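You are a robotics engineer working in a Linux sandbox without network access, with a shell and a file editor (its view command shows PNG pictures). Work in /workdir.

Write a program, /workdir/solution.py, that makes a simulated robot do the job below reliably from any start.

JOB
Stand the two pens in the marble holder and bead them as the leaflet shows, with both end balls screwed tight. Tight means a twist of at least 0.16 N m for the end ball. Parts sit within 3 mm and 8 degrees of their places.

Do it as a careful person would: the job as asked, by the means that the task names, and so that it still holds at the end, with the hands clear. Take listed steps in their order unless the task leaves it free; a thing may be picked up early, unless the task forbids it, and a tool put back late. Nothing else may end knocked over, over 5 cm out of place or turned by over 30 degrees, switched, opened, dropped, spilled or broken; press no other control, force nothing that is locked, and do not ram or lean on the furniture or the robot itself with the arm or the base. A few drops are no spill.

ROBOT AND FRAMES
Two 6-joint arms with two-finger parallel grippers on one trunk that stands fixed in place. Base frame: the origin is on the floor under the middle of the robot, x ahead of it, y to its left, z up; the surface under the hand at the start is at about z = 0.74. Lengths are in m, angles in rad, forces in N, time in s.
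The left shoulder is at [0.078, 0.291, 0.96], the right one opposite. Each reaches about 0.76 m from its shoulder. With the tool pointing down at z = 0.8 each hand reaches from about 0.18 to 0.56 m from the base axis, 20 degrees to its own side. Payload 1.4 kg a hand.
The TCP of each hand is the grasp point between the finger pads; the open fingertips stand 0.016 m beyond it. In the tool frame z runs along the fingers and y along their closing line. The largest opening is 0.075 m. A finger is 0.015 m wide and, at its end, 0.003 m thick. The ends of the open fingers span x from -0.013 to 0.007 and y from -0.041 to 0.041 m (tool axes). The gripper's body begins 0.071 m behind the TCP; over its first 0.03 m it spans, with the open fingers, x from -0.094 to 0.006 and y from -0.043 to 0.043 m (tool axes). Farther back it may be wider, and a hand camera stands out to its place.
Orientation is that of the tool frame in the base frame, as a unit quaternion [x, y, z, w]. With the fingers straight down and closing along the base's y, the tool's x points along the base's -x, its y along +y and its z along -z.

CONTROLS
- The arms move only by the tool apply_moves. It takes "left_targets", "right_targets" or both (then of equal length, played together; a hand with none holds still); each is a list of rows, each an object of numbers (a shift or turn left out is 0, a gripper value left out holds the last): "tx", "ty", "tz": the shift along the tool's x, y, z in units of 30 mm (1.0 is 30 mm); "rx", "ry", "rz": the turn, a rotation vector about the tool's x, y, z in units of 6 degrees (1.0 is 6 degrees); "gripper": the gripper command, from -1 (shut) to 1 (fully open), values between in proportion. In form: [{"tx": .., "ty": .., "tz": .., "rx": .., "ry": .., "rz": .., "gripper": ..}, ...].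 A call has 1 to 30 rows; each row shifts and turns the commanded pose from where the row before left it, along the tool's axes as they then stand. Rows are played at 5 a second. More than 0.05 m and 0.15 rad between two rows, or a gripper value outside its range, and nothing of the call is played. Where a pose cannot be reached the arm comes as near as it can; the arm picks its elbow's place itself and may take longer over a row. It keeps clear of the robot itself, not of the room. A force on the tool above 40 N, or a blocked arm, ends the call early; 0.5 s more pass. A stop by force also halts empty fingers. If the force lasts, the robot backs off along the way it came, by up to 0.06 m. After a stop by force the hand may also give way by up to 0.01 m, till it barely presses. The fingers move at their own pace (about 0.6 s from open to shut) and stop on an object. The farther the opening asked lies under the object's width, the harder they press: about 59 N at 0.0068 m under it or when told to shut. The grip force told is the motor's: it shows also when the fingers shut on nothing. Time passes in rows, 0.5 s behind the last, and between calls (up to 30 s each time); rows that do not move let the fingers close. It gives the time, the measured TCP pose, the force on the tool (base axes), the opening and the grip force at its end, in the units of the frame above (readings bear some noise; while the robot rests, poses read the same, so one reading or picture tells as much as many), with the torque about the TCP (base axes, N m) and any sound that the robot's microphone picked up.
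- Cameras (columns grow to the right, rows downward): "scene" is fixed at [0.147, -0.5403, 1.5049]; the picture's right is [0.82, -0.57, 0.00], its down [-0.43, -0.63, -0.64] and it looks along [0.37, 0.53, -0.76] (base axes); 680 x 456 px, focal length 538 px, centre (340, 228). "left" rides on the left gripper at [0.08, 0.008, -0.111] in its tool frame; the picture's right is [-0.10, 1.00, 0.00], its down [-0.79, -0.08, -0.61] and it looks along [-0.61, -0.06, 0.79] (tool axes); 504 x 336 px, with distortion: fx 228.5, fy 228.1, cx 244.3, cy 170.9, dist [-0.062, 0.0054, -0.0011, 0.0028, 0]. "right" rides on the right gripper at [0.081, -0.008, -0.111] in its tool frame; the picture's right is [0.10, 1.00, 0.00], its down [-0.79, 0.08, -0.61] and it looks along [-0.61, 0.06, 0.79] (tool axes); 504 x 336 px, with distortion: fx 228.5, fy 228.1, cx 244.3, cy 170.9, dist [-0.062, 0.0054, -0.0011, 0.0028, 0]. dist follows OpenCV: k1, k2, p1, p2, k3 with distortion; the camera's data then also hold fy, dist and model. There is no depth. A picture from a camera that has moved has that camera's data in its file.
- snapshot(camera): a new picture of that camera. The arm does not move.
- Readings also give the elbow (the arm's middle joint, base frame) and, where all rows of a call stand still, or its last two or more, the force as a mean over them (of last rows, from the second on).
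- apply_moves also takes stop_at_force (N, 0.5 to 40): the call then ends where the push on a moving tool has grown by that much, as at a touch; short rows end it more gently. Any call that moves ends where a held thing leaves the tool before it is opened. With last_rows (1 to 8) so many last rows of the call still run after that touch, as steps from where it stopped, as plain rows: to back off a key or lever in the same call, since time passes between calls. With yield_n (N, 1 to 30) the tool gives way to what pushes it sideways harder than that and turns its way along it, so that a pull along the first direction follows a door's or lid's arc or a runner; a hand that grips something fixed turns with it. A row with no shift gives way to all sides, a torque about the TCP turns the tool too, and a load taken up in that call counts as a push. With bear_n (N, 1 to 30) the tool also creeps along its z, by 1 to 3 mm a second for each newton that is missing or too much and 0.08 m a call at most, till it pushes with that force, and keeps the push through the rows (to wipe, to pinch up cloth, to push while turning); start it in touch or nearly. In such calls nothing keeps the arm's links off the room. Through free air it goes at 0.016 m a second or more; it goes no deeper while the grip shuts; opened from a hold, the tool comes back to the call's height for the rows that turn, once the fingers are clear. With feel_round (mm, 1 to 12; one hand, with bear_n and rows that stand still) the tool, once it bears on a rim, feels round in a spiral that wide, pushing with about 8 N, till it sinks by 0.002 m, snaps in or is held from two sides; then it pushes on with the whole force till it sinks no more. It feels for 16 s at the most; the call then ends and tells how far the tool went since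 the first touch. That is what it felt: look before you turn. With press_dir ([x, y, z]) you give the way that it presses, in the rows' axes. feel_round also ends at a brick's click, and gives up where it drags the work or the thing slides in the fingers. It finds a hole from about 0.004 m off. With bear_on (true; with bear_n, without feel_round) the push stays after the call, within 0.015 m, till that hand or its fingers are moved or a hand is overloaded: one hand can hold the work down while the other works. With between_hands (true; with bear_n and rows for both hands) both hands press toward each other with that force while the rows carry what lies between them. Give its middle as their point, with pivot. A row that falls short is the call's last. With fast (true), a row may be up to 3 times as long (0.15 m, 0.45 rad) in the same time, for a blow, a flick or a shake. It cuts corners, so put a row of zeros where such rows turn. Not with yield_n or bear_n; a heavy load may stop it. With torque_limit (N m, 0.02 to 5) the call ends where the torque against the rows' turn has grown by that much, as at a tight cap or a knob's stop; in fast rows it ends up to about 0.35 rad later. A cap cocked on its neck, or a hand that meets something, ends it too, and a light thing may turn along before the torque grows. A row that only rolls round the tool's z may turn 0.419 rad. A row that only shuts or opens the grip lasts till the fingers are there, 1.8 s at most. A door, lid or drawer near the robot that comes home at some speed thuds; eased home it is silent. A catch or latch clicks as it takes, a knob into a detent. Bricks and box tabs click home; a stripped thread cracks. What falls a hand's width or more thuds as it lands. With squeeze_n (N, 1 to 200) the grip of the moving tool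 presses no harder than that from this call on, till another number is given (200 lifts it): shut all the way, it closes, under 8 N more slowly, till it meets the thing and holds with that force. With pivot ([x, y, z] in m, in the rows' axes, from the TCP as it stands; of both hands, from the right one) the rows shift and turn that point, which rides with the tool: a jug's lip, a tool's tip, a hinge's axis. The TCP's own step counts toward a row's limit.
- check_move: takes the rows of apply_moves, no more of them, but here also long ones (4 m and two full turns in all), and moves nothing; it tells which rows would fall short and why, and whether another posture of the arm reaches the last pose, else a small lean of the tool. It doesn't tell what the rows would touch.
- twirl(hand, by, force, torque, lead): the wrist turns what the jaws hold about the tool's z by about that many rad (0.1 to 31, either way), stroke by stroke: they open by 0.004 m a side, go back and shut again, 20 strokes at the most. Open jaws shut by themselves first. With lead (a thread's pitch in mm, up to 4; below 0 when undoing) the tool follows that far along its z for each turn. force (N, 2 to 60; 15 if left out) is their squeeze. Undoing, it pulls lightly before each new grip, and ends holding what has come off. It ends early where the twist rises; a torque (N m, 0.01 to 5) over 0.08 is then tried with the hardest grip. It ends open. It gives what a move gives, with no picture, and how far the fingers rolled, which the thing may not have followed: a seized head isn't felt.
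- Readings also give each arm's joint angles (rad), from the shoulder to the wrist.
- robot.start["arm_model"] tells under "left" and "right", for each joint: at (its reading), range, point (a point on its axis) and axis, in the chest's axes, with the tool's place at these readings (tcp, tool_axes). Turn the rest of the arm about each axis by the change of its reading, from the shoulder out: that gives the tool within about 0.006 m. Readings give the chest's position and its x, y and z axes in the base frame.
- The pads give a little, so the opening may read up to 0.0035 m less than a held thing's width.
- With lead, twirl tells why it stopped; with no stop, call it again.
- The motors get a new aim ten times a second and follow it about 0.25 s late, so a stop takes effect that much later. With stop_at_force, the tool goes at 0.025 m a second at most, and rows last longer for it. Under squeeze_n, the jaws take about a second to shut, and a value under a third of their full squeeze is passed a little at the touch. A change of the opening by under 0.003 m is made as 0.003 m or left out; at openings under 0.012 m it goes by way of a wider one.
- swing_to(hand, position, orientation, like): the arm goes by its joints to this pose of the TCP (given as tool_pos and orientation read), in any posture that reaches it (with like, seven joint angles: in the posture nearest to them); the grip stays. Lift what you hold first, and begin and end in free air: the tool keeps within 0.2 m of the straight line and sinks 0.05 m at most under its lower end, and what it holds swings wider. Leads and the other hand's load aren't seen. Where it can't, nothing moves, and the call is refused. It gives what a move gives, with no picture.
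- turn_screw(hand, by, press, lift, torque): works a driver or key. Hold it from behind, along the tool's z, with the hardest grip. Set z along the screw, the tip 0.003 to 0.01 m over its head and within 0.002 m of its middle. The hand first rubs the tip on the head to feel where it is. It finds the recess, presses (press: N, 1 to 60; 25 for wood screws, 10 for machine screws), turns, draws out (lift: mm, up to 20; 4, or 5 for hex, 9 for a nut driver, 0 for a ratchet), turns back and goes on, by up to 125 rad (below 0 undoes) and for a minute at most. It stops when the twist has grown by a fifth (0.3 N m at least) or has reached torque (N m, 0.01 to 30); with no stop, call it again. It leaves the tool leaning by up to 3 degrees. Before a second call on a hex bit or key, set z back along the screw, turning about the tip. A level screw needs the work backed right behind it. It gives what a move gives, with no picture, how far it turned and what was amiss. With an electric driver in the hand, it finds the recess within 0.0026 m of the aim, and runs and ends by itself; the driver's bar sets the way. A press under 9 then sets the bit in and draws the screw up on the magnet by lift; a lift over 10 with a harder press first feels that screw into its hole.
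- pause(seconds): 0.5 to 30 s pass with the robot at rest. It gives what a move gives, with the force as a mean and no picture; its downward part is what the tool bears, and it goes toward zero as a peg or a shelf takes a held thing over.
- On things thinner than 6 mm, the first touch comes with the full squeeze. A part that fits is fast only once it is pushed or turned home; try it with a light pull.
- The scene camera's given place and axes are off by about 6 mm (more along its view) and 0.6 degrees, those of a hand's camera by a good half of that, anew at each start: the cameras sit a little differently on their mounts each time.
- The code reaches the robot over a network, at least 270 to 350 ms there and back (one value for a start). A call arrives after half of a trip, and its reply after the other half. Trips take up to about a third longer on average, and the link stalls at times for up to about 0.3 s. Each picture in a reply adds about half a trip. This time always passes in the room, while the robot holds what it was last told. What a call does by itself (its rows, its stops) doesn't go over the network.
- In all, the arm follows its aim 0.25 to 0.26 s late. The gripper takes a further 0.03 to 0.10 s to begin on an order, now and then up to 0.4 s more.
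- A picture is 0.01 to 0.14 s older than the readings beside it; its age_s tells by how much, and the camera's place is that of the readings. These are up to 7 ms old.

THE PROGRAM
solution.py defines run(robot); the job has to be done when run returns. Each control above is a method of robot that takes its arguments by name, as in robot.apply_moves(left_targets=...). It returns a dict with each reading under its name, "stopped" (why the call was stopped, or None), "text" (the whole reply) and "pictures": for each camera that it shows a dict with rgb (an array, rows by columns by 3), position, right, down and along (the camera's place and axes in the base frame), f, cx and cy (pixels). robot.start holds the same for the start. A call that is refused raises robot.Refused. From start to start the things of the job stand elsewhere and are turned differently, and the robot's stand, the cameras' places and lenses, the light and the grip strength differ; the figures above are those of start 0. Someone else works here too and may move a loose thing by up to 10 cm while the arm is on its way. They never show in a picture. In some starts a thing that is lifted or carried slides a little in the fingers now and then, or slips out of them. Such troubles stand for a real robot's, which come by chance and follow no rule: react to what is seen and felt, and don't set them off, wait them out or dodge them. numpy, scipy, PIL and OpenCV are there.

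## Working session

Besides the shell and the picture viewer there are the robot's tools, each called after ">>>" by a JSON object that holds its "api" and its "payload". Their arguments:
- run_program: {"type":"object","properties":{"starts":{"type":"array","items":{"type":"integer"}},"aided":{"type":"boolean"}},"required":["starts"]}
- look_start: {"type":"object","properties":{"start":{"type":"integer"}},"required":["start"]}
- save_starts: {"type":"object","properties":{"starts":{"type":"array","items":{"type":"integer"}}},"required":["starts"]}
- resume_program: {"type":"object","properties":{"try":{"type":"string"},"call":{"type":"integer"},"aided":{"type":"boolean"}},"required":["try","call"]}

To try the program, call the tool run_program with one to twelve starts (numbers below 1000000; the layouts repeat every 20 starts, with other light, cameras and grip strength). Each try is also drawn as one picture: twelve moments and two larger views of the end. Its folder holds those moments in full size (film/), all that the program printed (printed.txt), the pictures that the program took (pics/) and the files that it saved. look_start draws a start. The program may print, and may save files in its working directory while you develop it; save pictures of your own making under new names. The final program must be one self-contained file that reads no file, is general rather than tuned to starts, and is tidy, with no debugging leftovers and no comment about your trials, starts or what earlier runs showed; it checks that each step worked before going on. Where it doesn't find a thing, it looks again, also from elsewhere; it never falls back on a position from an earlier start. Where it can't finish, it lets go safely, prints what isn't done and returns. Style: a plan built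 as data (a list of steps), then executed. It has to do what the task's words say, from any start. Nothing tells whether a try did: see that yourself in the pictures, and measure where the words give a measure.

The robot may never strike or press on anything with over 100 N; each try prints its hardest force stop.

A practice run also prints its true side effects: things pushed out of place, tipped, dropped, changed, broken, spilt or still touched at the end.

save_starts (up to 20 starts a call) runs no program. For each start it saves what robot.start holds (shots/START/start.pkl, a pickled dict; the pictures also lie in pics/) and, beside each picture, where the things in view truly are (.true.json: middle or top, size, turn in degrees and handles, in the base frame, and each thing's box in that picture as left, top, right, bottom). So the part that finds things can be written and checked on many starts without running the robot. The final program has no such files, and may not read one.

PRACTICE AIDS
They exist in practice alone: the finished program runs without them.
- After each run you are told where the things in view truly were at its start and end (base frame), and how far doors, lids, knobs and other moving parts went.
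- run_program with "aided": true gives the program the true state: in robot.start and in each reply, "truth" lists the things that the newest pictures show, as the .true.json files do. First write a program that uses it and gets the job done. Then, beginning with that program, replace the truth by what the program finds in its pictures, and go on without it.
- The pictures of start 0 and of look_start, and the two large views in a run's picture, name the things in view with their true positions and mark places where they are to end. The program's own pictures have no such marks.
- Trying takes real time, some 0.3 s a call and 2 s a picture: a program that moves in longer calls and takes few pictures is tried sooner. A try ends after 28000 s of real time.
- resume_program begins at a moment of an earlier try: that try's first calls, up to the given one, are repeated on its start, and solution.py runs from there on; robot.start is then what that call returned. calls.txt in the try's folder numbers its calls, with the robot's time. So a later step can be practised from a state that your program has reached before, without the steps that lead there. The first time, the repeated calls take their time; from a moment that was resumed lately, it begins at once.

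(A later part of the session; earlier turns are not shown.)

```bash
cd /workdir; cat src/p8_job.py; cat src/p2a_view.py
```

```text
# ----------------------------------------------------------------------------------------------
# The job
# ----------------------------------------------------------------------------------------------

ATTEMPTS = 6
LEFT, RIGHT = 1, -1


class Job(Hands):
    """The steps of the plan. Each can be begun anew after trouble, and goes on from where it had got to."""

    def __init__(self, robot):
        super().__init__(robot)
        self.holder_shifted = False

    def find_hidden(self):
        """Search, behind the holder first, for the beads that the survey did not show."""
        for name, kind in KINDS.items():
            while name not in SPARES and sum(bead.name == name for bead in self.scene.beads) < kind.wanted:
                self.last_seen = self.scene.holder.middle + [0.06, 0, 0]
                self.search_bead(name)

    def bring_holder_in_reach(self):
        """Leave the holder where it is, unless the job cannot be done with it there."""
        now = self.planner.hardship(self.scene.holder_pose())
        note("hardship", now)
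        if self.holder_shifted or now < HOPELESS:
            return
        self.put_back()
        shift = self.planner.holder_shift()
        note("shift", shift and (shift.pose - self.scene.holder_pose(), shift.cost))
        if shift and shift.cost < now - HOPELESS / 2:
            self.shift_holder(shift)
            self.holder_shifted = True
            self.check_holder()

    def clear_the_way(self):
        """Move the parts that the hands could no longer get at once the pens stand."""
        needed = self.scene.needed_beads()
        bearable = [max(self.planner.picking_cost(bead) + 0.3, 0.7) for bead in needed]
        with self.scene.holder_at(self.scene.holder_pose(), finished=True):
            barred = [bead for bead, cost in zip(needed, bearable) if self.planner.picking_cost(bead) > cost]
            threading = [self.planner.threading_pitches(self.scene.pens["gold"], bead.name) for bead in barred]
        for barred_bead, costs in zip(barred, threading):
            bead = self.locate_bead(barred_bead.name, barred_bead.middle)
            transfer = self.planner.transfer(bead, costs)
            note("barred", bead.name, bool(transfer))
            if transfer:
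                self.move_bead(bead, *transfer)

    def hole_on(self, side):
        """The hole that is on the robot's left or right, or the one that is still free."""
        taken = [pen.hole for pen in self.scene.pens.values() if pen.hole]
        return -taken[0] if taken else side * (1 if self.scene.holder.axes[1, 0] > 0 else -1)

    def stand(self, name, side):
        camera = self.arms[0]
        if name not in self.scene.pens or not self.scene.pens[name].hole:
            if not self.held:
                pen = self.locate_pen(name)
                grasp = self.planner.pen_grasp(pen, self.hole_on(side))
                if not grasp:
                    raise NoRoom(f"the {name} pen is out of reach")
                self.pick_pen(pen, grasp)
            camera = self.insert_pen(self.hole_on(side))
        if not self.confirm(self.scene.pens[name], camera):
            del self.scene.pens[name]
            raise Trouble(f"the {name} pen does not stand in the holder")

    def move_bead(self, bead, pick, put, place):
        self.pick_bead(bead, pick)
        self.put_down(put.axes, place)

    def fetch(self, name, pen):
        """Pick up a bead so that it can be threaded, setting it down elsewhere first if need be."""
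        threading = self.planner.threading_pitches(pen, name)
        for _ in range(4):
            bead = self.locate_bead(name, self.scene.holder.middle)
            grasp = self.planner.bead_grasp(bead, bead.middle, threading) if bead.axis[2] > 0.99 else None
            if grasp:
                return self.pick_bead(bead, grasp)
            transfer = self.planner.transfer(bead, threading)
            if not transfer:
                raise NoRoom(f"the {name} is out of reach")
            self.move_bead(bead, *transfer)
        raise Trouble(f"the {name} will not stand upright")

    def thread(self, pen_name, name, place):
        """Put a bead or end ball on a pen, on top of as many others as its place says."""
        pen, camera = self.scene.pens[pen_name], self.arms[0]
        if len(pen.beads) == place:
            if not self.held:
                self.fetch(name, pen)
            camera = self.slip_on(pen)
        if not self.confirm(pen, camera):
            pen.beads.pop()
            raise Trouble(f"the {name} is not on the {pen_name} pen")

    def tighten(self, pen_name):
        pen = self.scene.pens[pen_name]
        self.check_holder()
        plan = self.planner.screwing(pen)
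        if not plan:
            raise NoRoom(f"the hands cannot both get at the {pen_name} pen")
        self.screw_down(pen, plan)

    def inspect(self):
        self.check_holder()
        for pen in self.scene.pens.values():
            if not self.confirm(pen, self.arms[0]):
                raise Trouble(f"the {pen.name} pen does not look as it should")

    def free_hands(self):
        """Draw both hands out of close quarters, the upper one first, and see if they still hold a part."""
        self.motion.call("pause", seconds=0.5)
        if self.held and not self.still_held():
            self.release()
        for arm in sorted(self.arms, key=lambda arm: -arm.pose()[0][2]):
            self.withdraw(arm)

    def put_back(self):
        if self.held:
            self.put_down(*self.origin)

    def recover(self):
        """Get ready for another attempt. A part stays in the hand only if the holder was the trouble."""
        for arm in self.arms:
            self.planner.shunned[arm].append(arm.q)
        self.free_hands()
        self.park_both()
        if self.scene.table:
            if not self.check_holder():
                self.put_back()
            self.bring_holder_in_reach()

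    def attempt(self, step):
        """Carry out a step, with further attempts after trouble. Tells whether it is done.

        Pictures that show too little for a fit count as trouble, too.
        """
        self.planner.begin_anew()
        for number in range(ATTEMPTS):
            self.tidy_up()
            note("STEP", step.action.__name__, *step.arguments)
            try:
                if number:
                    self.recover()
                step.action(self, *step.arguments)
                return True
            except (Trouble, ValueError, IndexError) as trouble:
                note(None if isinstance(trouble, Trouble) else "ERROR", __import__("traceback").format_exc())
                print(f"Trouble: {trouble}.")
                self.planner.leeway += 0.0015 * isinstance(trouble, NoRoom)
        return False

    def stand_clear(self):
        """Put back whatever is held and take both hands away, as far as that can safely be done."""
        for action in (self.free_hands, self.put_back, self.park_both):
            try:
                action()
            except Trouble as trouble:
                print(f"Trouble: {trouble}.")


class Step(NamedTuple):
    """A line of the plan. If a vital one cannot be done, the job ends there."""
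    text: str
    action: Callable
    arguments: tuple = ()
    vital: bool = True


BEADS = {"gold": ("pink round", "white disc", "green melon", "white disc", "pink round"),
         "purple": ("teal round", "yellow hexagon", "brown barrel", "orange hexagon")}
PLAN = [
    Step("find the parts", Job.survey),
    Step("find the holder", Job.check_holder),
    Step("find the parts that lie hidden", Job.find_hidden, vital=False),
    Step("have the holder within reach", Job.bring_holder_in_reach),
    Step("move parts that the pens would bar", Job.clear_the_way, vital=False),
    Step("stand the gold pen in the holder", Job.stand, ("gold", LEFT)),
    Step("stand the purple pen in the holder", Job.stand, ("purple", RIGHT)),
    *(Step(f"thread bead {place + 1} of the {pen} pen ({bead})", Job.thread, (pen, bead, place))
      for pen, beads in BEADS.items() for place, bead in enumerate(beads)),
    Step("set an end ball on the gold pen", Job.thread, ("gold", "end ball", len(BEADS["gold"]))),
    Step("screw the gold pen's end ball tight", Job.tighten, ("gold",), vital=False),
    Step("set an end ball on the purple pen", Job.thread, ("purple", "end ball", len(BEADS["purple"]))),
    Step("screw the purple pen's end ball tight", Job.tighten, ("purple",)),
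    Step("see that both pens look as in the leaflet", Job.inspect),
]


def run(robot):
    job, undone = Job(robot), list(PLAN)
    try:
        for step in PLAN:
            if job.attempt(step):
                undone.remove(step)
            elif step.vital:
                break
            else:
                job.stand_clear()
    finally:
        job.stand_clear()
        if undone:
            print("Not done: " + "; ".join(step.text for step in undone) + ".")
        else:
            print("Both pens stand beaded in the holder, with their end balls tight.")


# ----------------------------------------------------------------------------------------------
# Pictures
# ----------------------------------------------------------------------------------------------

# In the tool frame, with y counted from the pad: a finger's corners, and its outline in the picture.
FINGER_CORNERS = np.array([[0.006, 0.003, 0.016], [0.006, 0, 0.016], [-0.007, 0, 0.016],
                           [0.006, 0.027, -0.052], [0.006, 0.027, -0.08], [0.006, 0, -0.08],
                           [-0.03, 0, -0.02], [-0.09, 0, -0.06]])
PALM_CORNERS = np.array([[0.006, y, z] for y in (-0.05, 0.05) for z in (-0.06, -0.11)])
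FINGER_OUTLINE = np.array([[5.2, 23.6, -49.0], [5.2, 8.4, -11.3], [5.2, 3.8, 15.0], [5.2, 2.6, 16.6],
                           [-4.5, 0, 14.5], [-15.2, 0, 0.7], [-36.2, 0, -31.3]]) / 1000

PIXEL = 1 / 228

# Log colours to redness, blueness and lightness. Lightness counts less, as shadows change it.
TO_TONE = np.array([[1, -1, 0], [0, -1, 1], [0.12, 0.16, 0.07]], np.float32)
BLACK_LEVEL, SHADE_PIVOT = np.float32(16), 850
SHADE_POWERS = np.geomspace(6, 0.6, 24)[:, None]**[0.94, 1.0, 1.06]


def climb(score, start, steps, rounds=5, first=2):
    """The best point of a vectorised score, and its value, searched on ever finer grids."""
    best, steps = np.array(start, float), np.array(steps, float)
    for reach in [first] + [2 if len(steps) < 4 else 1] * rounds:
        options = best + np.stack(grid(*[np.arange(-reach, reach + 1)] * len(steps)), -1) * steps
        values = np.concatenate([score(part) for part in np.array_split(options, len(options) // 300 + 1)])
        best, steps = options[np.argmax(values)], steps * (0.4 if len(steps) < 4 else 0.65)
    return best, values.max()


def circle(count):
    return level(np.arange(count) * 2 * np.pi / count)


def pick_pixels(image, pixels):
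    """The image's values at these pixel positions; zero outside it."""
    flat = np.zeros(((pixels.size // 2048 + 1) * 1024, 2), np.float32)
    flat[:pixels.size // 2] = pixels.reshape(-1, 2)
    values = cv2.remap(image, flat.reshape(-1, 1024, 2), None, cv2.INTER_LINEAR)
    values = values.reshape((-1,) + image.shape[2:])[:pixels.size // 2]
    return values.reshape(pixels.shape[:-1] + image.shape[2:])


class View:
    """A picture from a hand camera, with the readings at which it was taken."""

    def __init__(self, arm, other, picture):
        self.arm, self.q, self.width = arm, arm.q.copy(), arm.width
        middles, radii = other.balls(other.true_chain(other.q), other.width)
        load = np.arange(len(other.load)) + 2 * len(FINGER_BALLS) + len(PALM_BALLS)
        self.other_arm = np.delete(middles, load, 0), np.delete(radii, load)
        self.rgb = np.ascontiguousarray(picture["rgb"], np.uint8)
        self.focal = np.array([picture["f"], picture["fy"]], np.float32)
        self.middle = np.array([picture["cx"], picture["cy"]], np.float32)
        self.distortion = [float(k) for k in picture["dist"]]
        self.place()

    def place(self):
        self.eye, self.axes = self.arm.camera(self.q)

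    def pixels(self, local):
        """Pixel positions of points given in the camera's own frame."""
        x, y, z = np.moveaxis(local.astype(np.float32), -1, 0)
        behind = z < 0.3 * (np.abs(x) + np.abs(y))
        z = np.where(behind, np.float32(1), z)
        x, y = np.where(behind, np.float32(3), x / z), y / z
        k1, k2, p1, p2, k3 = self.distortion
        r2 = x * x + y * y
        scale = 1 + r2 * (k1 + r2 * (k2 + r2 * k3)) + 2 * (p1 * y + p2 * x)
        return np.stack([x * scale + p2 * r2, y * scale + p1 * r2], -1) * self.focal + self.middle

    def project(self, points):
        return self.pixels((points - self.eye) @ self.axes)

    def ray_to(self, points):
        return unit((points - self.eye) @ self.axes)

    @cached_property
    def open_area(self):
        """1 where the own hand leaves the picture free, else 0."""
        point, lens = self.arm.mount()
        area = np.ones(self.rgb.shape[:2], np.uint8)
        finger = FINGER_CORNERS + [0, self.width / 2, 0]
        for corners in (finger, finger * [1, -1, 1], PALM_CORNERS):
            outline = self.pixels((corners - point) @ lens).round().astype(np.int32)
            cv2.fillConvexPoly(area, cv2.convexHull(outline), 0)
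        return cv2.erode(area, np.ones((3, 3), np.uint8), borderValue=0)

    @cached_property
    def clear_area(self):
        """Like open_area, but also without the other arm."""
        area = self.open_area.copy()
        middles, radii = self.other_arm
        rims = middles[:, None] + 1.2 * radii[:, None, None] * (circle(8) @ self.axes.T)
        for rim in rims[(((rims - self.eye) @ self.axes)[..., 2] > 0.4 * norm(rims - self.eye)).all(-1)]:
            cv2.fillConvexPoly(area, cv2.convexHull(self.project(rim).round().astype(np.int32)), 0)
        return area

    def shows(self, points, screens=()):
        """Which points are in the picture and hidden neither by an arm nor by one of the boxes."""
        seen = np.array(pick_pixels(self.clear_area, self.project(points)) > 0)
        for box in screens:
            seen[seen.copy()] = ~box.hides(self.eye, points[seen])
        return seen

    def tones(self, blur):
        """The picture in tones, counted from that of the table."""
        return cv2.GaussianBlur(self.tone_of(self.rgb), (0, 0), blur)

    def tone_of(self, colours):
        return np.log(colours + BLACK_LEVEL) @ TO_TONE.T - self.arm.table_tone

    def shades(self, tone):
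        """The tones that a thing of this tone takes on, from deep shade to glaring light."""
        colour = np.maximum(np.exp(np.linalg.solve(TO_TONE, tone + self.arm.table_tone)) - BLACK_LEVEL, 1)
        return self.tone_of(SHADE_PIVOT * (colour / SHADE_PIVOT)**SHADE_POWERS)

    @cached_property
    def sharp(self):
        return self.tones(0.6)

    def forget(self):
        """Drop the picture itself; the readings stay for the calibration."""
        for name in ("rgb", "open_area", "clear_area", "sharp"):
            self.__dict__.pop(name, None)


def fit_mount(views):
    """How far the camera sits from its given place, told by the outline of the open fingers."""
    view = views[0]
    point, lens = view.arm.mount_read
    share = np.linspace(0.05, 0.95, 10)[:, None]
    edges, outward = [], []
    for side in (1, -1):
        corners = (FINGER_OUTLINE + [0, view.width / 2, 0]) * [1, side, 1] - point
        for a, b in zip(corners, corners[1:]):
            along = unit(view.pixels(b @ lens) - view.pixels(a @ lens))
            edges += list(a + share * (b - a))
            outward += [side * along[::-1] * [-1, 1]] * len(share)
    backdrop = np.percentile([v.rgb.mean(-1) for v in views], 70, axis=0).astype(np.float32)
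    shift = np.zeros(3)
    for blur, step, reach in ((3.0, 0.002, 7), (1.0, 0.0005, 3)):
        slope = np.dstack(np.gradient(cv2.GaussianBlur(backdrop, (0, 0), blur))[::-1])
        shift = climb(lambda shifts: dot(pick_pixels(slope, view.pixels((edges - shifts[:, None]) @ lens)),
                                         outward).mean(-1), shift, [step] * 3, 3, reach)[0]
    return shift


def edge_score(view, points, normals, gap=1.0, weights=1.0, paired=False):
    """How sharply the tone changes across an outline, given as points and normals in space.

    If its two halves are paired as the sides of something long, the weaker side counts for both.
    """
    rays = points - view.eye
    across = normals - rays * (dot(normals, rays) / dot(rays, rays))[..., None]
    across = unit(across) * (norm(rays) * PIXEL * gap)[..., None]
    inner, outer = (pick_pixels(view.sharp, view.project(points + way)) for way in (-across, across))
    step = norm(inner - outer)
    if paired:
        step = 0.2 * step + 0.8 * np.minimum(step, np.roll(step, step.shape[-1] // 2, -1))
    return (weights * step / (step + 0.2)).mean(-1)


def solid_outline(profile, axis, toward, count=32):
    """The outline of a small convex solid of revolution seen from a direction, about its middle."""
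    ways = circle(count) @ frame_along(toward).T
    along = (axis @ ways.T)[..., None]
    support = (along * profile[:, 0] + np.sqrt(np.maximum(1 - along**2, 0)) * profile[:, 1]).max(-1)
    reach = support[..., None, :] / np.maximum(ways @ ways.T, 1e-3)
    return reach.min(-1)[..., None] * ways, ways[reach.argmin(-1)]


def measure(view, middle, outline, search, weights=1.0):
    """Shift an outline across the line of sight to where it fits best. Gives that place and the fit."""
    points, normals = outline
    across = frame_along(unit(view.eye - middle))[:, :2].T
    step = 0.7 * PIXEL * norm(view.eye - middle)
    shift, fit = climb(lambda shifts: edge_score(
        view, middle + (shifts @ across)[:, None] + points, normals, weights=weights),
        [0, 0], [step, step], 2, int(search / step) + 1)
    return middle + shift @ across, fit
```

```bash
cd /workdir; sed -n 1,330p src/p4_scene.py
```

```text
# ----------------------------------------------------------------------------------------------
# The things on the table
# ----------------------------------------------------------------------------------------------

@dataclass
class Kind:
    """A kind of bead: its profile (height and radius in mm, about its middle) and its tone."""
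    profile: list
    tone: tuple
    wanted: int
    mirrored: bool = True

    def __post_init__(self):
        self.profile = np.array(self.profile + [(-h, r) for h, r in self.profile] * self.mirrored) / 1000
        self.foot, self.width = -self.profile[:, 0].min(), 2 * self.profile[:, 1].max() + 0.0006
        self.height = np.ptp(self.profile[:, 0])

    def rest_height(self, axis):
        """How high above the floor the middle lies when the axis points this way."""
        rise = axis[..., 2:]
        return (np.sqrt(np.maximum(1 - rise**2, 0)) * (self.profile[:, 1] + 0.0003)
                - rise * self.profile[:, 0]).max(-1)


ROUND = [(8, 4), (6, 6.4), (3, 8.4), (0, 8.7)]
HEXAGON = [(8, 4.3), (3, 9.1)]
DISC = [(4, 6.3), (2, 8.2), (0, 8.4)]
BALL = [(7.2 * np.sin(a), 7.2 * np.cos(a)) for a in degrees_from(-15, 90, 15)] + [(-10.5, 3.7)]
KINDS = {
    "pink round": Kind(ROUND, (0.28, 0.22, 0.01), 2),
    "white disc": Kind(DISC, (-0.10, 0.14, 0.17), 2),
    "green melon": Kind([(8, 4), (6, 7.2), (3, 9.2), (0, 9.6)], (-0.25, -0.16, -0.02), 1),
    "teal round": Kind(ROUND, (-0.81, 0.03, -0.14), 1),
    "yellow hexagon": Kind(HEXAGON, (0.07, -0.59, 0.01), 1),
    "brown barrel": Kind([(8, 5.4), (4, 7.1), (0, 7.6)], (0.34, -0.29, -0.26), 1),
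    "orange hexagon": Kind(HEXAGON, (0.40, -0.39, -0.07), 1),
    "end ball": Kind(BALL, (0.19, -0.47, -0.17), 2, mirrored=False),
    "red hexagon": Kind(HEXAGON, (1.08, 0.19, -0.26), 1),
    "blue round": Kind(ROUND, (-0.34, 0.51, -0.17), 1),
    "black disc": Kind(DISC, (0.0, 0.10, -0.35), 1),
}
SPARES = ("red hexagon", "blue round", "black disc")
WHITE, GREY = ((-0.12, 0.16, 0.10), (0.09, 0.10, 0.10)), ((-0.12, 0.24, -0.10), (0.09, 0.12, 0.12))
STEEL, MARBLE_LIGHTNESS = np.array([-0.5, 0.87, 0.0]), 0.1
PEN_TONES = {"gold": ((0.15, -0.55, -0.12), (0.14, 0.18, 0.25)),
             "purple": ((0.22, 0.52, -0.13), (0.2, 0.2, 0.25))}

HOLDER_HALF, HOLDER_TOP, HOLE_OFFSET, HOLE_RADIUS = (0.065, 0.03, 0.028), 0.796, 0.035, 0.006
BOARD_HALF, BOARD_TOP, PEG_SHOULDER, PEG_TOP = (0.115, 0.052, 0.005), 0.75, 0.755, 0.762
PEGS = np.stack(grid([-0.09, -0.03, 0.03, 0.09], [-0.028, 0.028], [0.0]), -1)
LEAFLET_HALF, LEAFLET_LEAN = (0.002, 0.21, 0.15), np.radians(26.5)
REST_HEIGHT, KIT_HEIGHT, KIT_BEGINS = 0.015, 0.07, -0.3
OVERLAP = 0.013

# Along a pen, from its middle towards the rod's end.
PEN_TIP, CONE_END, COLLAR, ROD_END = -0.081, -0.067, 0.009, 0.081
BALL_LOOSE, BALL_TIGHT, THREAD_TURNS = 0.0865, 0.0835, 6.0
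BARREL_RADIUS, ROD_RADIUS = 0.0055, 0.0015
ON_REST, ON_TABLE, STANDING = 0.758, TABLE + BARREL_RADIUS, 0.827
HOLE_DEPTH = HOLDER_TOP - STANDING - PEN_TIP


@dataclass(eq=False)
class Bead:
    """A loose bead or end ball. Its axis runs through the hole; a ball's points away from the collar."""
    name: str
    mark: Mark
    axis: np.ndarray = field(default_factory=UP.copy)

    @property
    def kind(self):
        return KINDS[self.name]

    @property
    def middle(self):
        return self.mark.place

    def boxes(self):
        return [Box(self.middle, (0, 0, 0), radius=self.kind.width / 2)]


@dataclass(eq=False)
class Pen:
    """A pen. Its axis points to the rod's end; once it stands, it has a hole and takes beads."""
    name: str
    middle: np.ndarray
    axis: np.ndarray
    hole: int = None
    beads: list = field(default_factory=list)
    turns: float = 0.0

    def at(self, along):
        return self.middle + along * self.axis

    def stack_top(self):
        return COLLAR + sum(KINDS[name].height for name in self.beads if name != "end ball")

    def seats(self):
        """How far along the pen the middle of each of its beads lies."""
        kinds = [KINDS[name] for name in self.beads]
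        middles = COLLAR + np.cumsum([kind.height for kind in kinds]) - [kind.foot for kind in kinds]
        ball = np.interp(self.turns, [0, THREAD_TURNS], [BALL_LOOSE, BALL_TIGHT])
        return [ball if name == "end ball" else middle for name, middle in zip(self.beads, middles)]

    def lowering(self, name):
        """How far past the rod's end a bead's foot is brought before it is let go."""
        return 0.005 if name == "end ball" else min(0.028, ROD_END - self.stack_top() - 0.003)

    def boxes(self):
        parts = [(PEN_TIP + 0.005, COLLAR - 0.003, BARREL_RADIUS), (COLLAR, ROD_END, 0.003)]
        parts += [(COLLAR + 0.008, self.stack_top() - 0.006, 0.0105)] * bool(self.beads)
        parts += [(ROD_END, ROD_END + 0.006, 0.009)] * ("end ball" in self.beads)
        return [Box(self.at((low + high) / 2), (0, 0, abs(high - low) / 2), frame_along(self.axis), radius)
                for low, high, radius in parts]

    def stations(self):
        """Where along the pen its outline can be seen, with the radius there."""
        first = HOLDER_TOP - STANDING if self.hole else PEN_TIP
        along = np.arange(first + 0.002, (COLLAR if "end ball" in self.beads else ROD_END) - 0.001, 0.002)
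        along = along[(along < COLLAR - 0.001) | (along > self.stack_top() + 0.002)]
        radius = np.interp(along, [PEN_TIP, CONE_END, COLLAR, COLLAR + 0.0001],
                           [0.001, BARREL_RADIUS, BARREL_RADIUS, ROD_RADIUS])
        return (np.r_[along, np.add.outer(self.seats(), [-0.001, 0, 0.001]).ravel()],
                np.r_[radius, np.repeat([KINDS[name].profile[:, 1].max() for name in self.beads], 3)])


def pen_outline(stations, middles, axes, eye):
    """Points and normals of a pen's outline, for one or many poses."""
    along, radius = (np.tile(values, 2)[:, None] for values in stations)
    side = unit(np.cross(axes, eye - middles))[..., None, :] * np.repeat([1, -1], len(along) // 2)[:, None]
    return middles[..., None, :] + along * axes[..., None, :] + radius * side, side


def rectangle_outline(half_x, half_y, height):
    points = [[x, y, height] for y in (half_y, -half_y) for x in np.linspace(-0.9, 0.9, 14) * half_x]
    points += [[x, y, height] for x in (half_x, -half_x) for y in np.linspace(-0.8, 0.8, 7) * half_y]
    return np.array(points), np.repeat([[0, 1, 0], [0, -1, 0], [1, 0, 0], [-1, 0, 0]], [14, 14, 7, 7], 0)


def placed(*outlines):
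    """A function that gives the points and normals of outlines for poses (x, y and yaw)."""
    points, normals = (np.vstack(part) for part in zip(*outlines))

    def at_poses(poses, _eye):
        axes = np.swapaxes(turn(poses[..., 2:] * UP), -1, -2)
        return (poses * [1, 1, 0])[..., None, :] + points @ axes, normals @ axes
    return at_poses


HOLDER_OUTLINE = placed(rectangle_outline(*HOLDER_HALF[:2], HOLDER_TOP), *(
    (HOLE_RADIUS * circle(12) + [x, 0, HOLDER_TOP], circle(12)) for x in (HOLE_OFFSET, -HOLE_OFFSET)))
BOARD_OUTLINE = placed(rectangle_outline(*BOARD_HALF[:2], BOARD_TOP))
LEAFLET_OUTLINE = placed(
    (np.linspace([0, -0.2, TABLE], [0, 0.2, TABLE], 40), np.tile([-1, 0, 0], (40, 1))),
    *((np.linspace([0, y, TABLE], [0.1 * np.tan(LEAFLET_LEAN), y, TABLE + 0.1], 10), np.tile([0, y, 0], (10, 1)))
      for y in (LEAFLET_HALF[1], -LEAFLET_HALF[1])))


def fit_outline(views, outline, start, steps, screens=(), first=2, paired=False):
    """The pose at which outline(poses, eye) fits the pictures best, and how well it does."""
    shown = [(view, view.shows(outline(np.array(start), view.eye)[0], screens)) for view in views]
    shown = [(view, seen) for view, seen in shown if seen.mean() > 0.2]
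    if not shown:
        return np.array(start), 0.0
    best = start
    for gap, scale, reach in ((1.5, 1.0, first), (1.0, 0.3, 2)):
        best, fit = climb(lambda poses: sum(edge_score(view, *outline(poses, view.eye), gap, seen, paired)
                                            for view, seen in shown), best, np.multiply(steps, scale), 2, reach)
    return best, fit / sum(seen.mean() for _, seen in shown)


def box_round(patch, height):
    """The smallest box of a given height that stands on the table round a patch of points."""
    middle, size, angle = cv2.minAreaRect(patch)
    return Box(np.r_[middle, TABLE], np.r_[np.divide(size, 2), height], turn(np.radians(angle) * UP))


def tone_miss(tones, kind):
    """How unlike a kind these tones are, in standard deviations."""
    spread = np.r_[0.05 + 0.12 * np.abs(kind.tone[:2]), 0.06]
    return norm((tones - kind.tone) / spread)


class Scene:
    """What is where, as far as the pictures have shown it."""

    def __init__(self, calibration):
        self.calibration = calibration
        self.holder = self.leaflet = self.table = None
        self.boards, self.kit, self.beads, self.pens = [], [], [], {}
        self.decoys, self.keep_out = [], []

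    def holder_pose(self):
        return np.r_[self.holder.middle[:2], heading_of(self.holder.axes[:, 0])]

    def hole(self, side):
        return self.holder.middle + self.holder.axes @ [side * HOLE_OFFSET, 0, HOLDER_HALF[2]]

    def set_holder(self, pose):
        """Put the holder, and with it the pens that stand in it, at x, y and yaw."""
        self.holder = Box(np.r_[pose[:2], HOLDER_TOP - HOLDER_HALF[2]], HOLDER_HALF, turn(pose[2] * UP))
        for pen in self.pens.values():
            if pen.hole:
                pen.middle, pen.axis = self.hole(pen.hole) + (STANDING - HOLDER_TOP) * UP, UP.copy()

    def obstacles(self, *but):
        things = [thing for thing in self.beads + list(self.pens.values()) if thing not in but]
        pegs = [Box(board.middle + board.axes @ peg, (0, 0, PEG_TOP - board.middle[2] - 0.003), radius=0.003)
                for board in self.boards for peg in PEGS]
        return ([box for box in (self.holder, self.leaflet) if box and box not in but] + self.boards + pegs
                + self.kit + [box for thing in things for box in thing.boxes()])

    @contextmanager
    def without(self, bead):
        """The scene as it will be once a bead has been picked up."""
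        beads, self.beads = self.beads, [other for other in self.beads if other is not bead]
        try:
            yield
        finally:
            self.beads = beads

    @contextmanager
    def holder_at(self, pose, finished=False):
        """The scene as it will be with the holder at this pose, and with both pens beaded if finished."""
        holder, pens = self.holder, self.pens
        self.pens = {name: replace(pen) for name, pen in pens.items()}
        for name, hole in zip(PEN_TONES, (1, -1)) if finished else ():
            self.pens[name] = Pen(name, UP, UP, hole, ["pink round"] * 4 + ["end ball"])
        self.set_holder(pose)
        try:
            yield
        finally:
            self.holder, self.pens = holder, pens

    def needed_beads(self):
        return [bead for bead in self.beads if bead.name not in SPARES]

    def drop_doubles(self, bead):
        """Forget the beads that would overlap this one."""
        for other in [other for other in self.beads if other is not bead and norm(other.middle - bead.middle) < OVERLAP]:
            note("double", other.name, "of", bead.name)
            self.beads.remove(other)
            other.mark.sightings.clear()

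    def screens(self, *but):
        """The boxes that may hide something lying on the table."""
        return [box for box in (ROBOT_STAND, self.holder, self.leaflet) if box] + [
            box for pen in self.pens.values() if pen.hole and pen not in but for box in pen.boxes()]

    def floor_at(self, point):
        """The height on which a bead at this place rests."""
        if self.holder and self.holder.distance(np.r_[point[:2], self.holder.middle[2]]) < 0:
            return HOLDER_TOP
        for board in self.boards:
            local = (point - board.middle) @ board.axes * [1, 1, 0]
            if (np.abs(local) - BOARD_HALF < 0.004).all():
                return PEG_SHOULDER if norm(PEGS - local).min() < 0.008 else BOARD_TOP
        return TABLE

    def find_holder(self, views, area=WORK_AREA):
        """Look for the holder's white top with its two dark holes."""
        points = area_grid(HOLDER_TOP, area)
        tones = tone_map(views, points)
        dent = np.clip(tones[..., 2] - cv2.medianBlur(np.ascontiguousarray(tones[..., 2]), 5)
                       + tones[..., 2] - cv2.GaussianBlur(tones[..., 2], (0, 0), 5), -0.2, 0)
        template = frame_template(*HOLDER_HALF[:2], 0.005) + [(1, 0, 0, *HOLDER_HALF[:2])] + [
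            (-0.5, x, 0, 0.004, 0.004) for x in (HOLE_OFFSET, -HOLE_OFFSET)]
        yaws = degrees_from(-90, 85, 5) + (self.holder_pose()[2] if self.holder else 0)
        starts = [np.r_[place[:2], yaw] for place, yaw, _ in matches(
            likeness(tones, *WHITE) + 4 * dent, points, template, yaws, 4)]
        starts += [self.holder_pose()] if self.holder else []
        fits = [fit_outline(views, HOLDER_OUTLINE, start, [0.002, 0.002, 0.03]) for start in starts]
        pose, fit = max(fits, key=lambda fit: fit[1])
        note("holder", pose, *[f[1] for f in fits])
        if fit > 0.25:
            self.set_holder(pose)
        return fit > 0.25

    def track_holder(self, view, least=0.27):
        """Where a picture shows the holder, or None if it does not fit that well near where it was."""
        start = self.holder_pose()
        screens = [box for pen in self.pens.values() if pen.hole for box in pen.boxes()[1:]]
        pose, fit = fit_outline([view], HOLDER_OUTLINE, start, [0.0012, 0.0012, 0.015], screens, 3)
        note("track", (pose - start) * 1e3, fit)
        return pose if fit > least else None

    def find_furnishing(self, views):
        """The leaflet, the boards, the table's edge and other kit: what is only to be avoided."""
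        points = area_grid(BOARD_TOP)
        tones = tone_map(views, points, self.screens())
        template = [(1, 0.012, 0, 0.012, 0.21), (-1, -0.012, 0, 0.012, 0.21),
                    (-0.3, 0.01, 0.235, 0.01, 0.015), (-0.3, 0.01, -0.235, 0.01, 0.015)]
        foot, yaw, score = matches(likeness(tones, *WHITE), points, template, degrees_from(-45, 45, 1.5))[0]
        if score > 0.25:
            pose = fit_outline(views, LEAFLET_OUTLINE, np.r_[foot[:2] + 0.01 * level(yaw)[:2], yaw],
                               [0.002, 0.004, 0.01], self.screens(), 3)[0]
            axes = turn(pose[2] * UP) @ turn([0, LEAFLET_LEAN, 0])
            self.leaflet = Box(np.r_[pose[:2], TABLE] + axes @ (LEAFLET_HALF * np.array([1, 0, 1])),
                               LEAFLET_HALF, axes)
        self.find_boards(views, tones, points)
        wood = (norm(tones[..., :2]) < 0.08) & (tones[..., 2] > -0.2) & tones.any(-1)
        self.table = box_round(np.vstack(patches(smoothed(wood, cv2.MORPH_OPEN, 7), points, 0.006)), 0.1)
        coloured = (norm(tones[..., :2]) > 0.16) & (norm(tones[..., :2] - GREY[0][:2]) > 0.2)
        coloured &= self.on_table(points, 0.01) & (self.leaflet_gap(points) > 0.03)
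        for board in self.boards:
            coloured &= board.distance(points) > 0.002
        coloured = smoothed(smoothed(coloured, cv2.MORPH_OPEN, 3), cv2.MORPH_CLOSE, 5)
        self.kit = [box_round(patch, KIT_HEIGHT) for patch in patches(coloured, points, 0.0015)
                    if patch[:, 1].min() < KIT_BEGINS]
        self.kit += [box_round(patch, REST_HEIGHT) for patch in patches(
            smoothed(coloured, cv2.MORPH_OPEN, 13), points, 0.0015) if patch[:, 1].min() > KIT_BEGINS]

    def find_boards(self, views, tones, points):
        self.boards = []
        for place, yaw, score in matches(likeness(tones, *GREY), points, frame_template(*BOARD_HALF[:2], 0.005),
                                         degrees_from(-90, 88, 2), 6):
            if score > 0.2 and len(self.boards) < 2 and all(b.distance(place) > 0.05 for b in self.boards):
                pose = fit_outline(views, BOARD_OUTLINE, np.r_[place[:2], yaw], [0.002, 0.002, 0.02],
                                   self.screens(), 3)[0]
                self.boards.append(Box(np.r_[pose[:2], BOARD_TOP - BOARD_HALF[2]], BOARD_HALF, turn(pose[2] * UP)))

    def on_table(self, points, margin):
        return self.table.distance(points) < -margin

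    def leaflet_gap(self, points):
        """How far in front of the leaflet, or beside it, the points lie."""
        if not self.leaflet:
            return np.inf
```

```bash
cd /workdir; sed -n 330,602p src/p4_scene.py
```

```text
            return np.inf
        local = (points - self.leaflet.middle) @ self.leaflet.axes
        return np.maximum(-local[..., 0], np.abs(local[..., 1]) - LEAFLET_HALF[1])

    def find_pen(self, name, views, area=WORK_AREA, known=None):
        """Look for a pen that lies on the rest or on the table. Its axis may be known from before."""
        template = [(1, 0, 0, 0.032, 0.004), (-0.5, 0, 0.012, 0.032, 0.003), (-0.5, 0, -0.012, 0.032, 0.003)]
        found = []
        for height in (ON_REST, ON_TABLE):
            points = area_grid(height, area)
            evidence = likeness(tone_map(views, points, self.screens()), *PEN_TONES[name])
            if height == ON_TABLE:
                for box in self.kit:
                    evidence[box.distance(points) < 0] = 0
            place, yaw, score = matches(evidence, points, template, degrees_from(0, 175, 5))[0]
            if score > 0.15:
                pens = [Pen(name, place + 0.033 * level(way), level(way)) for way in (yaw, yaw + np.pi)]
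                fits = [self.fit_pen(pen, views, 0.005) for pen in pens]
                ratings = [fit + self.rod_fit(pen, views) + 0.05 * (known is not None and known @ pen.axis > 0.9)
                           for fit, pen in zip(fits, pens)]
                pen = pens[np.argmax(ratings)]
                found.append((self.fit_pen(pen, views, 0.005) * self.barrel_tint(pen, views), pen))
                note(name, height, score, np.array(fits), np.array(ratings), self.barrel_tint(pen, views), pen.middle)
        rating, pen = max(found, key=lambda option: option[0], default=(0, None))
        if rating > 0.19:
            self.pens[name] = pen
        return rating > 0.19

    def fit_pen(self, pen, views, step):
        """Fit a lying pen's place and heading to the pictures, and tell how well they fit."""
        start, yaw, stations = pen.middle, heading_of(pen.axis), pen.stations()
        axes = turn(yaw * UP)

        def pose_of(changes):
            return start + (changes * [1, 1, 0]) @ axes.T, level(yaw + changes[..., 2])

        change, fit = fit_outline(views, lambda changes, eye: pen_outline(stations, *pose_of(changes), eye),
                                  np.zeros(3), [step, 0.0015, 0.025], self.screens(), 3, True)
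        pen.middle, pen.axis = pose_of(change)
        return fit

    def rod_fit(self, pen, views):
        """How clearly the pictures show a lying pen's rod as a thin grey line. This tells its ends apart."""
        rod, total, count = pen.at(np.linspace(COLLAR + 0.018, ROD_END - 0.003, 30)[:, None]), 0, 10
        for view in views:
            toward = view.eye - pen.middle
            side = unit(np.cross(pen.axis, toward)) * (ROD_RADIUS + 2 * PIXEL * norm(toward))
            left, middle, right = (pick_pixels(view.sharp, view.project(rod + k * side)) for k in (-1, 0, 1))
            ridge = np.maximum(np.minimum((middle - left) @ STEEL, (middle - right) @ STEEL) - 0.01, 0)
            seen = view.shows(rod, self.screens())
            total, count = total + (seen * ridge / (ridge + 0.04)).sum(), count + seen.sum()
        return total / count

    def barrel_tint(self, pen, views):
        """The share of a lying pen's barrel that has the pen's tint."""
        line = pen.at(np.linspace(CONE_END + 0.003, COLLAR - 0.003, 20)[:, None])
        seen = np.array([view.shows(line, self.screens()) for view in views])
        return (seen & [has_tint(view, line, PEN_TONES[pen.name][0]) for view in views]).sum() / (seen.sum() + 1)

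    def find_beads(self, views, names, area=WORK_AREA):
        """Look for beads of these kinds, apart from those already known. Gives the new ones."""
        taken = [box for thing in self.beads + list(self.pens.values()) for box in thing.boxes()]
        taken += [Box(box.middle, box.half + UP, box.axes, 0.015 if box.half[2] == KIT_HEIGHT else -0.007)
                  for box in self.kit] + self.decoys
        blobs = [blob for height in (TABLE + 0.0085, BOARD_TOP + 0.01)
                 for blob in zip(*shared_blobs(views, area_grid(height, area), self.screens()))]
        if any(pen.beads for pen in self.pens.values()):
            on_holder = area_grid(HOLDER_TOP + 0.0085, self.holder.middle[:2] + np.array([[-0.08], [0.08]]))
            blobs += [(place, tone + [0, 0, MARBLE_LIGHTNESS], strength)
                      for place, tone, strength in zip(*shared_blobs(views, on_holder, self.screens()))
                      if self.floor_at(place) == HOLDER_TOP]
        blobs = [blob for blob in blobs if min((box.distance(blob[0]) for box in taken), default=1) > 0.004]
        blobs.sort(key=lambda blob: -blob[2])
        blobs = [blob for i, blob in enumerate(blobs) if self.on_table(blob[0], -0.01)
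                 and all(norm((blob[0] - other[0])[:2]) > 0.017 for other in blobs[:i])]
        places, tones, strengths = (np.reshape([blob[k] for blob in blobs], shape)
                                    for k, shape in enumerate([(-1, 3), (-1, 3), -1]))
        usual = np.array([0.33 * norm(np.array(KINDS[name].tone)) for name in names])[:, None]
        cost = np.array([tone_miss(tones, KINDS[name])**2 for name in names]).reshape(len(names), -1)
        cost = cost + 3 * np.maximum(np.log(usual / strengths), 0)**2
        note("beads", [(name, np.sort(row)[:3].round(1).tolist()) for name, row in zip(names, cost)])
        found = [self.add_bead(names[row], places[column])
                 for row, column in zip(*linear_sum_assignment(np.c_[cost, np.full((len(names),) * 2, 16)]))
                 if column < len(blobs)]
        for bead in found:
            for view in views:
                self.sight(view, bead, 0.006)
        return found

    def add_bead(self, name, place):
        self.beads.append(Bead(name, self.new_mark(np.r_[place[:2], self.floor_at(place) + KINDS[name].foot])))
        return self.beads[-1]

    def new_mark(self, place):
        self.calibration.marks.append(Mark(place, place, (0.004, 0.004, 0.0008)))
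        return self.calibration.marks[-1]

    def fit_axis(self, bead, views):
        """Fit a lying bead's axis to close pictures. Gives middle, axis and the lead of 'upright'."""
        kind, floor = bead.kind, self.floor_at(bead.middle)
        screens = self.screens() + self.boards

        def pose_of(poses):
            axes = np.sin(poses[..., 2:3]) * level(poses[..., 3]) + np.cos(poses[..., 2:3]) * UP
            return np.concatenate([poses[..., :2], floor + kind.rest_height(axes)[..., None]], -1), axes

        def score(poses):
            middles, axes = pose_of(poses)
            total = 0
            for view in views:
                toward = unit(view.eye - bead.middle)
                points, normals = solid_outline(kind.profile, axes, toward, 24)
                seen = view.shows(bead.middle + solid_outline(kind.profile, UP, toward, 24)[0], screens)
                total += edge_score(view, middles[:, None] + points, normals, 1.2, seen)
                if kind.mirrored and seen.mean() > 0.6:
                    total += 0.25 * hole_score(view, middles, axes, kind)
            return total / len(views)

        shifts = np.stack(grid(*[np.arange(-0.003, 0.0035, 0.001)] * 2), -1) + bead.middle[:2]
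        fits = []
        for low, high in ((0, 0), (0.55, 1.57) if kind.mirrored else (1.55, 1.9)):
            tilts, ways = grid(np.arange(low, high + 0.01, 0.25), degrees_from(0, 350, 12) * bool(high))
            starts = np.unique(np.c_[tilts, ways], axis=0)
            starts = np.c_[np.repeat(shifts, len(starts), 0), np.tile(starts, (len(shifts), 1))]
            scores = np.concatenate([score(part) for part in np.array_split(starts, len(starts) // 500 + 1)])
            fits.append(climb(lambda poses: score(poses) - (poses[:, 2] < low) - (poses[:, 2] > high),
                              starts[np.argmax(scores)], [0.0005, 0.0005, 0.12, 0.1], 3, 1))
        lead = fits[0][1] - fits[1][1]
        return *pose_of(fits[int(lead < 0)][0]), lead

    def outline_in_sight(self, view, bead):
        """A lying bead's outline and which of its points a picture shows, or None if it shows too few."""
        toward, distance = unit(view.eye - bead.middle), norm(view.eye - bead.middle)
        if toward[2] < 0.1 or distance > 0.55 or not view.shows(bead.middle):
            return None
        outline = solid_outline(bead.kind.profile, bead.axis, toward)
        screens = self.screens() + [other.boxes()[0] for other in self.beads
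                                    if OVERLAP < norm(other.middle - bead.middle) < 0.06
                                    and norm(view.eye - other.middle) < distance]
        screens += self.boards * (self.floor_at(bead.middle) == TABLE)
        seen = view.shows(bead.middle + 1.15 * outline[0], screens)
        return (outline, seen) if seen.mean() > 0.7 else None

    def sight(self, view, bead, search):
        """Measure a lying bead in a picture for the calibration. Tells if it was made out."""
        outline, seen = self.outline_in_sight(view, bead) or (None, None)
        if not outline:
            return False
        found, fit = measure(view, bead.middle, outline, search, seen / seen.mean())
        if fit < 0.25 or tint_share(view, found + 0.6 * outline[0][seen], bead.kind) < 0.5:
            return False
        bead.mark.sightings.append((view, view.ray_to(found), 0.4))
        return True


def sideways(view, point):
    """The level direction across the line of sight."""
    return unit(np.cross(UP, point - view.eye))


def fit_lean(view, pen, along, screens, reach):
    """How far across the line of sight a point of an upright pen truly lies, and the fit."""
    stations, side = pen.stations(), sideways(view, pen.middle)
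    points, normals = pen_outline(stations, pen.middle, pen.axis, view.eye)
    levers = np.tile(stations[0] - along, 2)
    share = np.stack([1 - levers / levers[0], levers / levers[0]])
    shifts, fit = fit_outline([view], lambda shifts, _: (points + (shifts @ share)[..., None] * side, normals),
                              np.zeros(2), [0.0006, 0.0006], screens, int(reach / 0.0006), True)
    return shifts[0], fit


def fit_held_pen(view, name, spot, axis, hinge):
    """The axis of a pen that may have turned between the pads about the gripped spot, and the fit."""
    stations, side = Pen(name, spot, axis).stations(), np.cross(hinge, axis)
    barrel = np.linspace(CONE_END, COLLAR - 0.008, 20)[:, None]

    def score(changes):
        axes = turn(changes[:, :1] * hinge) @ axis
        middles = spot + changes[:, 1:] * side - PEN_GRIP * axes
        points, normals = pen_outline(stations, middles, axes, view.eye)
        tones = pick_pixels(view.sharp, view.project(middles[:, None] + barrel * axes[:, None]))
        return (edge_score(view, points, normals, 1.5, view.shows(points), True)
                + 0.3 * likeness(tones[..., :2], *np.array(PEN_TONES[name])[:, :2]).mean(-1))

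    options = np.stack(grid(degrees_from(-60, 60, 0.6), np.arange(-0.004, 0.0045, 0.001)), -1)
    start = options[np.argmax(np.concatenate([score(part) for part in np.array_split(options, 8)]))]
    change, fit = climb(score, start, [0.005, 0.0005], 1)
    return turn(change[0] * hinge) @ axis, fit


def fingers_hide(arm, eye, points):
    """Whether one of an arm's fingers is between the eye and points that lie between its pads."""
    tcp, axes = arm.pose()
    eye, points = (eye - tcp) @ axes, (points - tcp) @ axes
    hidden = np.zeros(len(points), bool)
    for plane in np.sign(eye[1]) * (arm.width / 2 + np.array([0.0, 0.004])) if abs(eye[1]) > 0.02 else ():
        x, _, z = (points + ((plane - points[:, 1]) / (eye[1] - points[:, 1]))[:, None] * (eye - points)).T
        hidden |= (z < 0.0165) & (x < 0.007) & (x > -0.008 - 0.65 * (0.016 - z))
    return hidden


def fit_bead(view, name, middle, axis, search, hand=None):
    """Where across the line of sight a bead near this place lies, or None. A hand may be holding it."""
    points, normals = solid_outline(KINDS[name].profile, axis, unit(view.eye - middle))
    seen = ~fingers_hide(hand, view.eye, middle + points) if hand else view.shows(middle + points)
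    if seen.mean() < 0.3:
        return None
    found, fit = measure(view, middle, (points, normals), search, seen / seen.mean())
    inner = found + 0.7 * points[seen]
    share = tint_share(view, inner[~fingers_hide(hand, view.eye, inner)] if hand else inner, KINDS[name])
    note("bead", name, view.arm.name, seen.mean(), fit, share, (found - middle) * 1e3)
    return found if fit > 0.25 and share > 0.4 else None


def hole_score(view, middles, axes, kind):
    """How much darker than all round it the mouth of a bead's hole is, for many poses."""
    facing = dot(axes, unit(view.eye - middles))
    outward = axes * np.sign(facing)[..., None]
    first = unit(np.cross(outward, [0.3, 0.5, 0.01]))
    ring = circle(8)[:, :2] @ np.stack([first, np.cross(outward, first)], -2)
    mouths = (middles + (kind.foot - 0.0004) * outward)[..., None, :]
    around, inside = (pick_pixels(view.sharp, view.project(points))[..., 2] for points in (
        mouths + 0.0042 * ring - 0.0008 * outward[..., None, :], mouths + 0.0008 * ring))
    contrast = np.sort(around, -1)[..., 1:4].mean(-1) - inside.mean(-1)
    return np.maximum(contrast / (np.abs(contrast) + 0.1), -0.3) * np.clip(np.abs(facing) / 0.25 - 0.5, 0, 1)


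def has_tint(view, points, tone):
    """Which of these points have the tint of a tone, in whatever light or shade they lie."""
    tones, shades = pick_pixels(view.sharp, view.project(points)), view.shades(tone)
    tint = np.stack([np.interp(tones[..., 2], shades[:, 2], shades[:, k]) for k in (0, 1)], -1)
    tints = np.array([tint, (tint + tone[:2]) / 2])
    along = np.clip(dot(tones[..., :2], tints) / dot(tints, tints), 0.6, 1.5)[..., None] * tints
    return (norm(tones[..., :2] - along) < 0.1 + 0.15 * norm(along)).any(0)


def tint_share(view, points, kind):
    return has_tint(view, points, kind.tone).sum() / max(len(points), 1)


def pen_tints(view, pen, screens, reach=0.006):
    """For a standing pen's barrel and each of its beads: the share of it that has the right tint.

    The pen is shifted to where that fits best. Parts that are hidden get NaN.
    """
    side, toward = sideways(view, pen.middle), unit(view.eye - pen.middle)
    up = unit(np.cross(toward, side)) * np.sign(np.cross(toward, side)[2])
    front = unit(toward * [1, 1, 0])
    parts = [(-0.008, 0.012, BARREL_RADIUS, PEN_TONES[pen.name][0])]
    parts += [(seat, 0.35 * KINDS[name].foot, KINDS[name].width / 2, KINDS[name].tone)
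              for name, seat in zip(pen.beads, pen.seats())]
    across, along = (values[:, None] for values in grid(np.linspace(-0.5, 0.5, 5), np.linspace(-1, 1, 3)))
    shifts = np.stack(grid(np.arange(-reach, reach + 1e-4, 0.001), np.arange(-0.004, 0.0041, 0.001)), -1) @ [side, up]
    shares = np.full((len(parts), len(shifts)), np.nan)
    for share, (middle, half, radius, tone) in zip(shares, parts):
        points = pen.at(middle + half * along) + radius * (across * side + 0.9 * front)
        seen = view.shows(points, screens)
        if seen.mean() > 0.5:
            share[:] = has_tint(view, points[seen] + shifts[:, None], tone).mean(-1)
    return shares[:, np.argmax(np.nansum(shares, 0) - 10 * norm(shifts))]


def bare_rod_fit(view, pen, screens):
    """How clearly a picture shows the bare rod where a standing pen's newest bead should be."""
    seat, side = pen.seats()[-1], sideways(view, pen.middle)
    shifts = fit_lean(view, pen, seat, screens, 0.006)[0] + np.linspace(-0.001, 0.001, 5)
    along, normals = np.tile(np.linspace(-0.001, 0.003, 5), 2)[:, None], np.repeat([side, -side], 5, 0)
    edges = pen.at(seat + along) + ROD_RADIUS * normals + shifts[:, None, None] * side
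    return edge_score(view, edges, normals, paired=True).max()


def note(*words):
    pass
```

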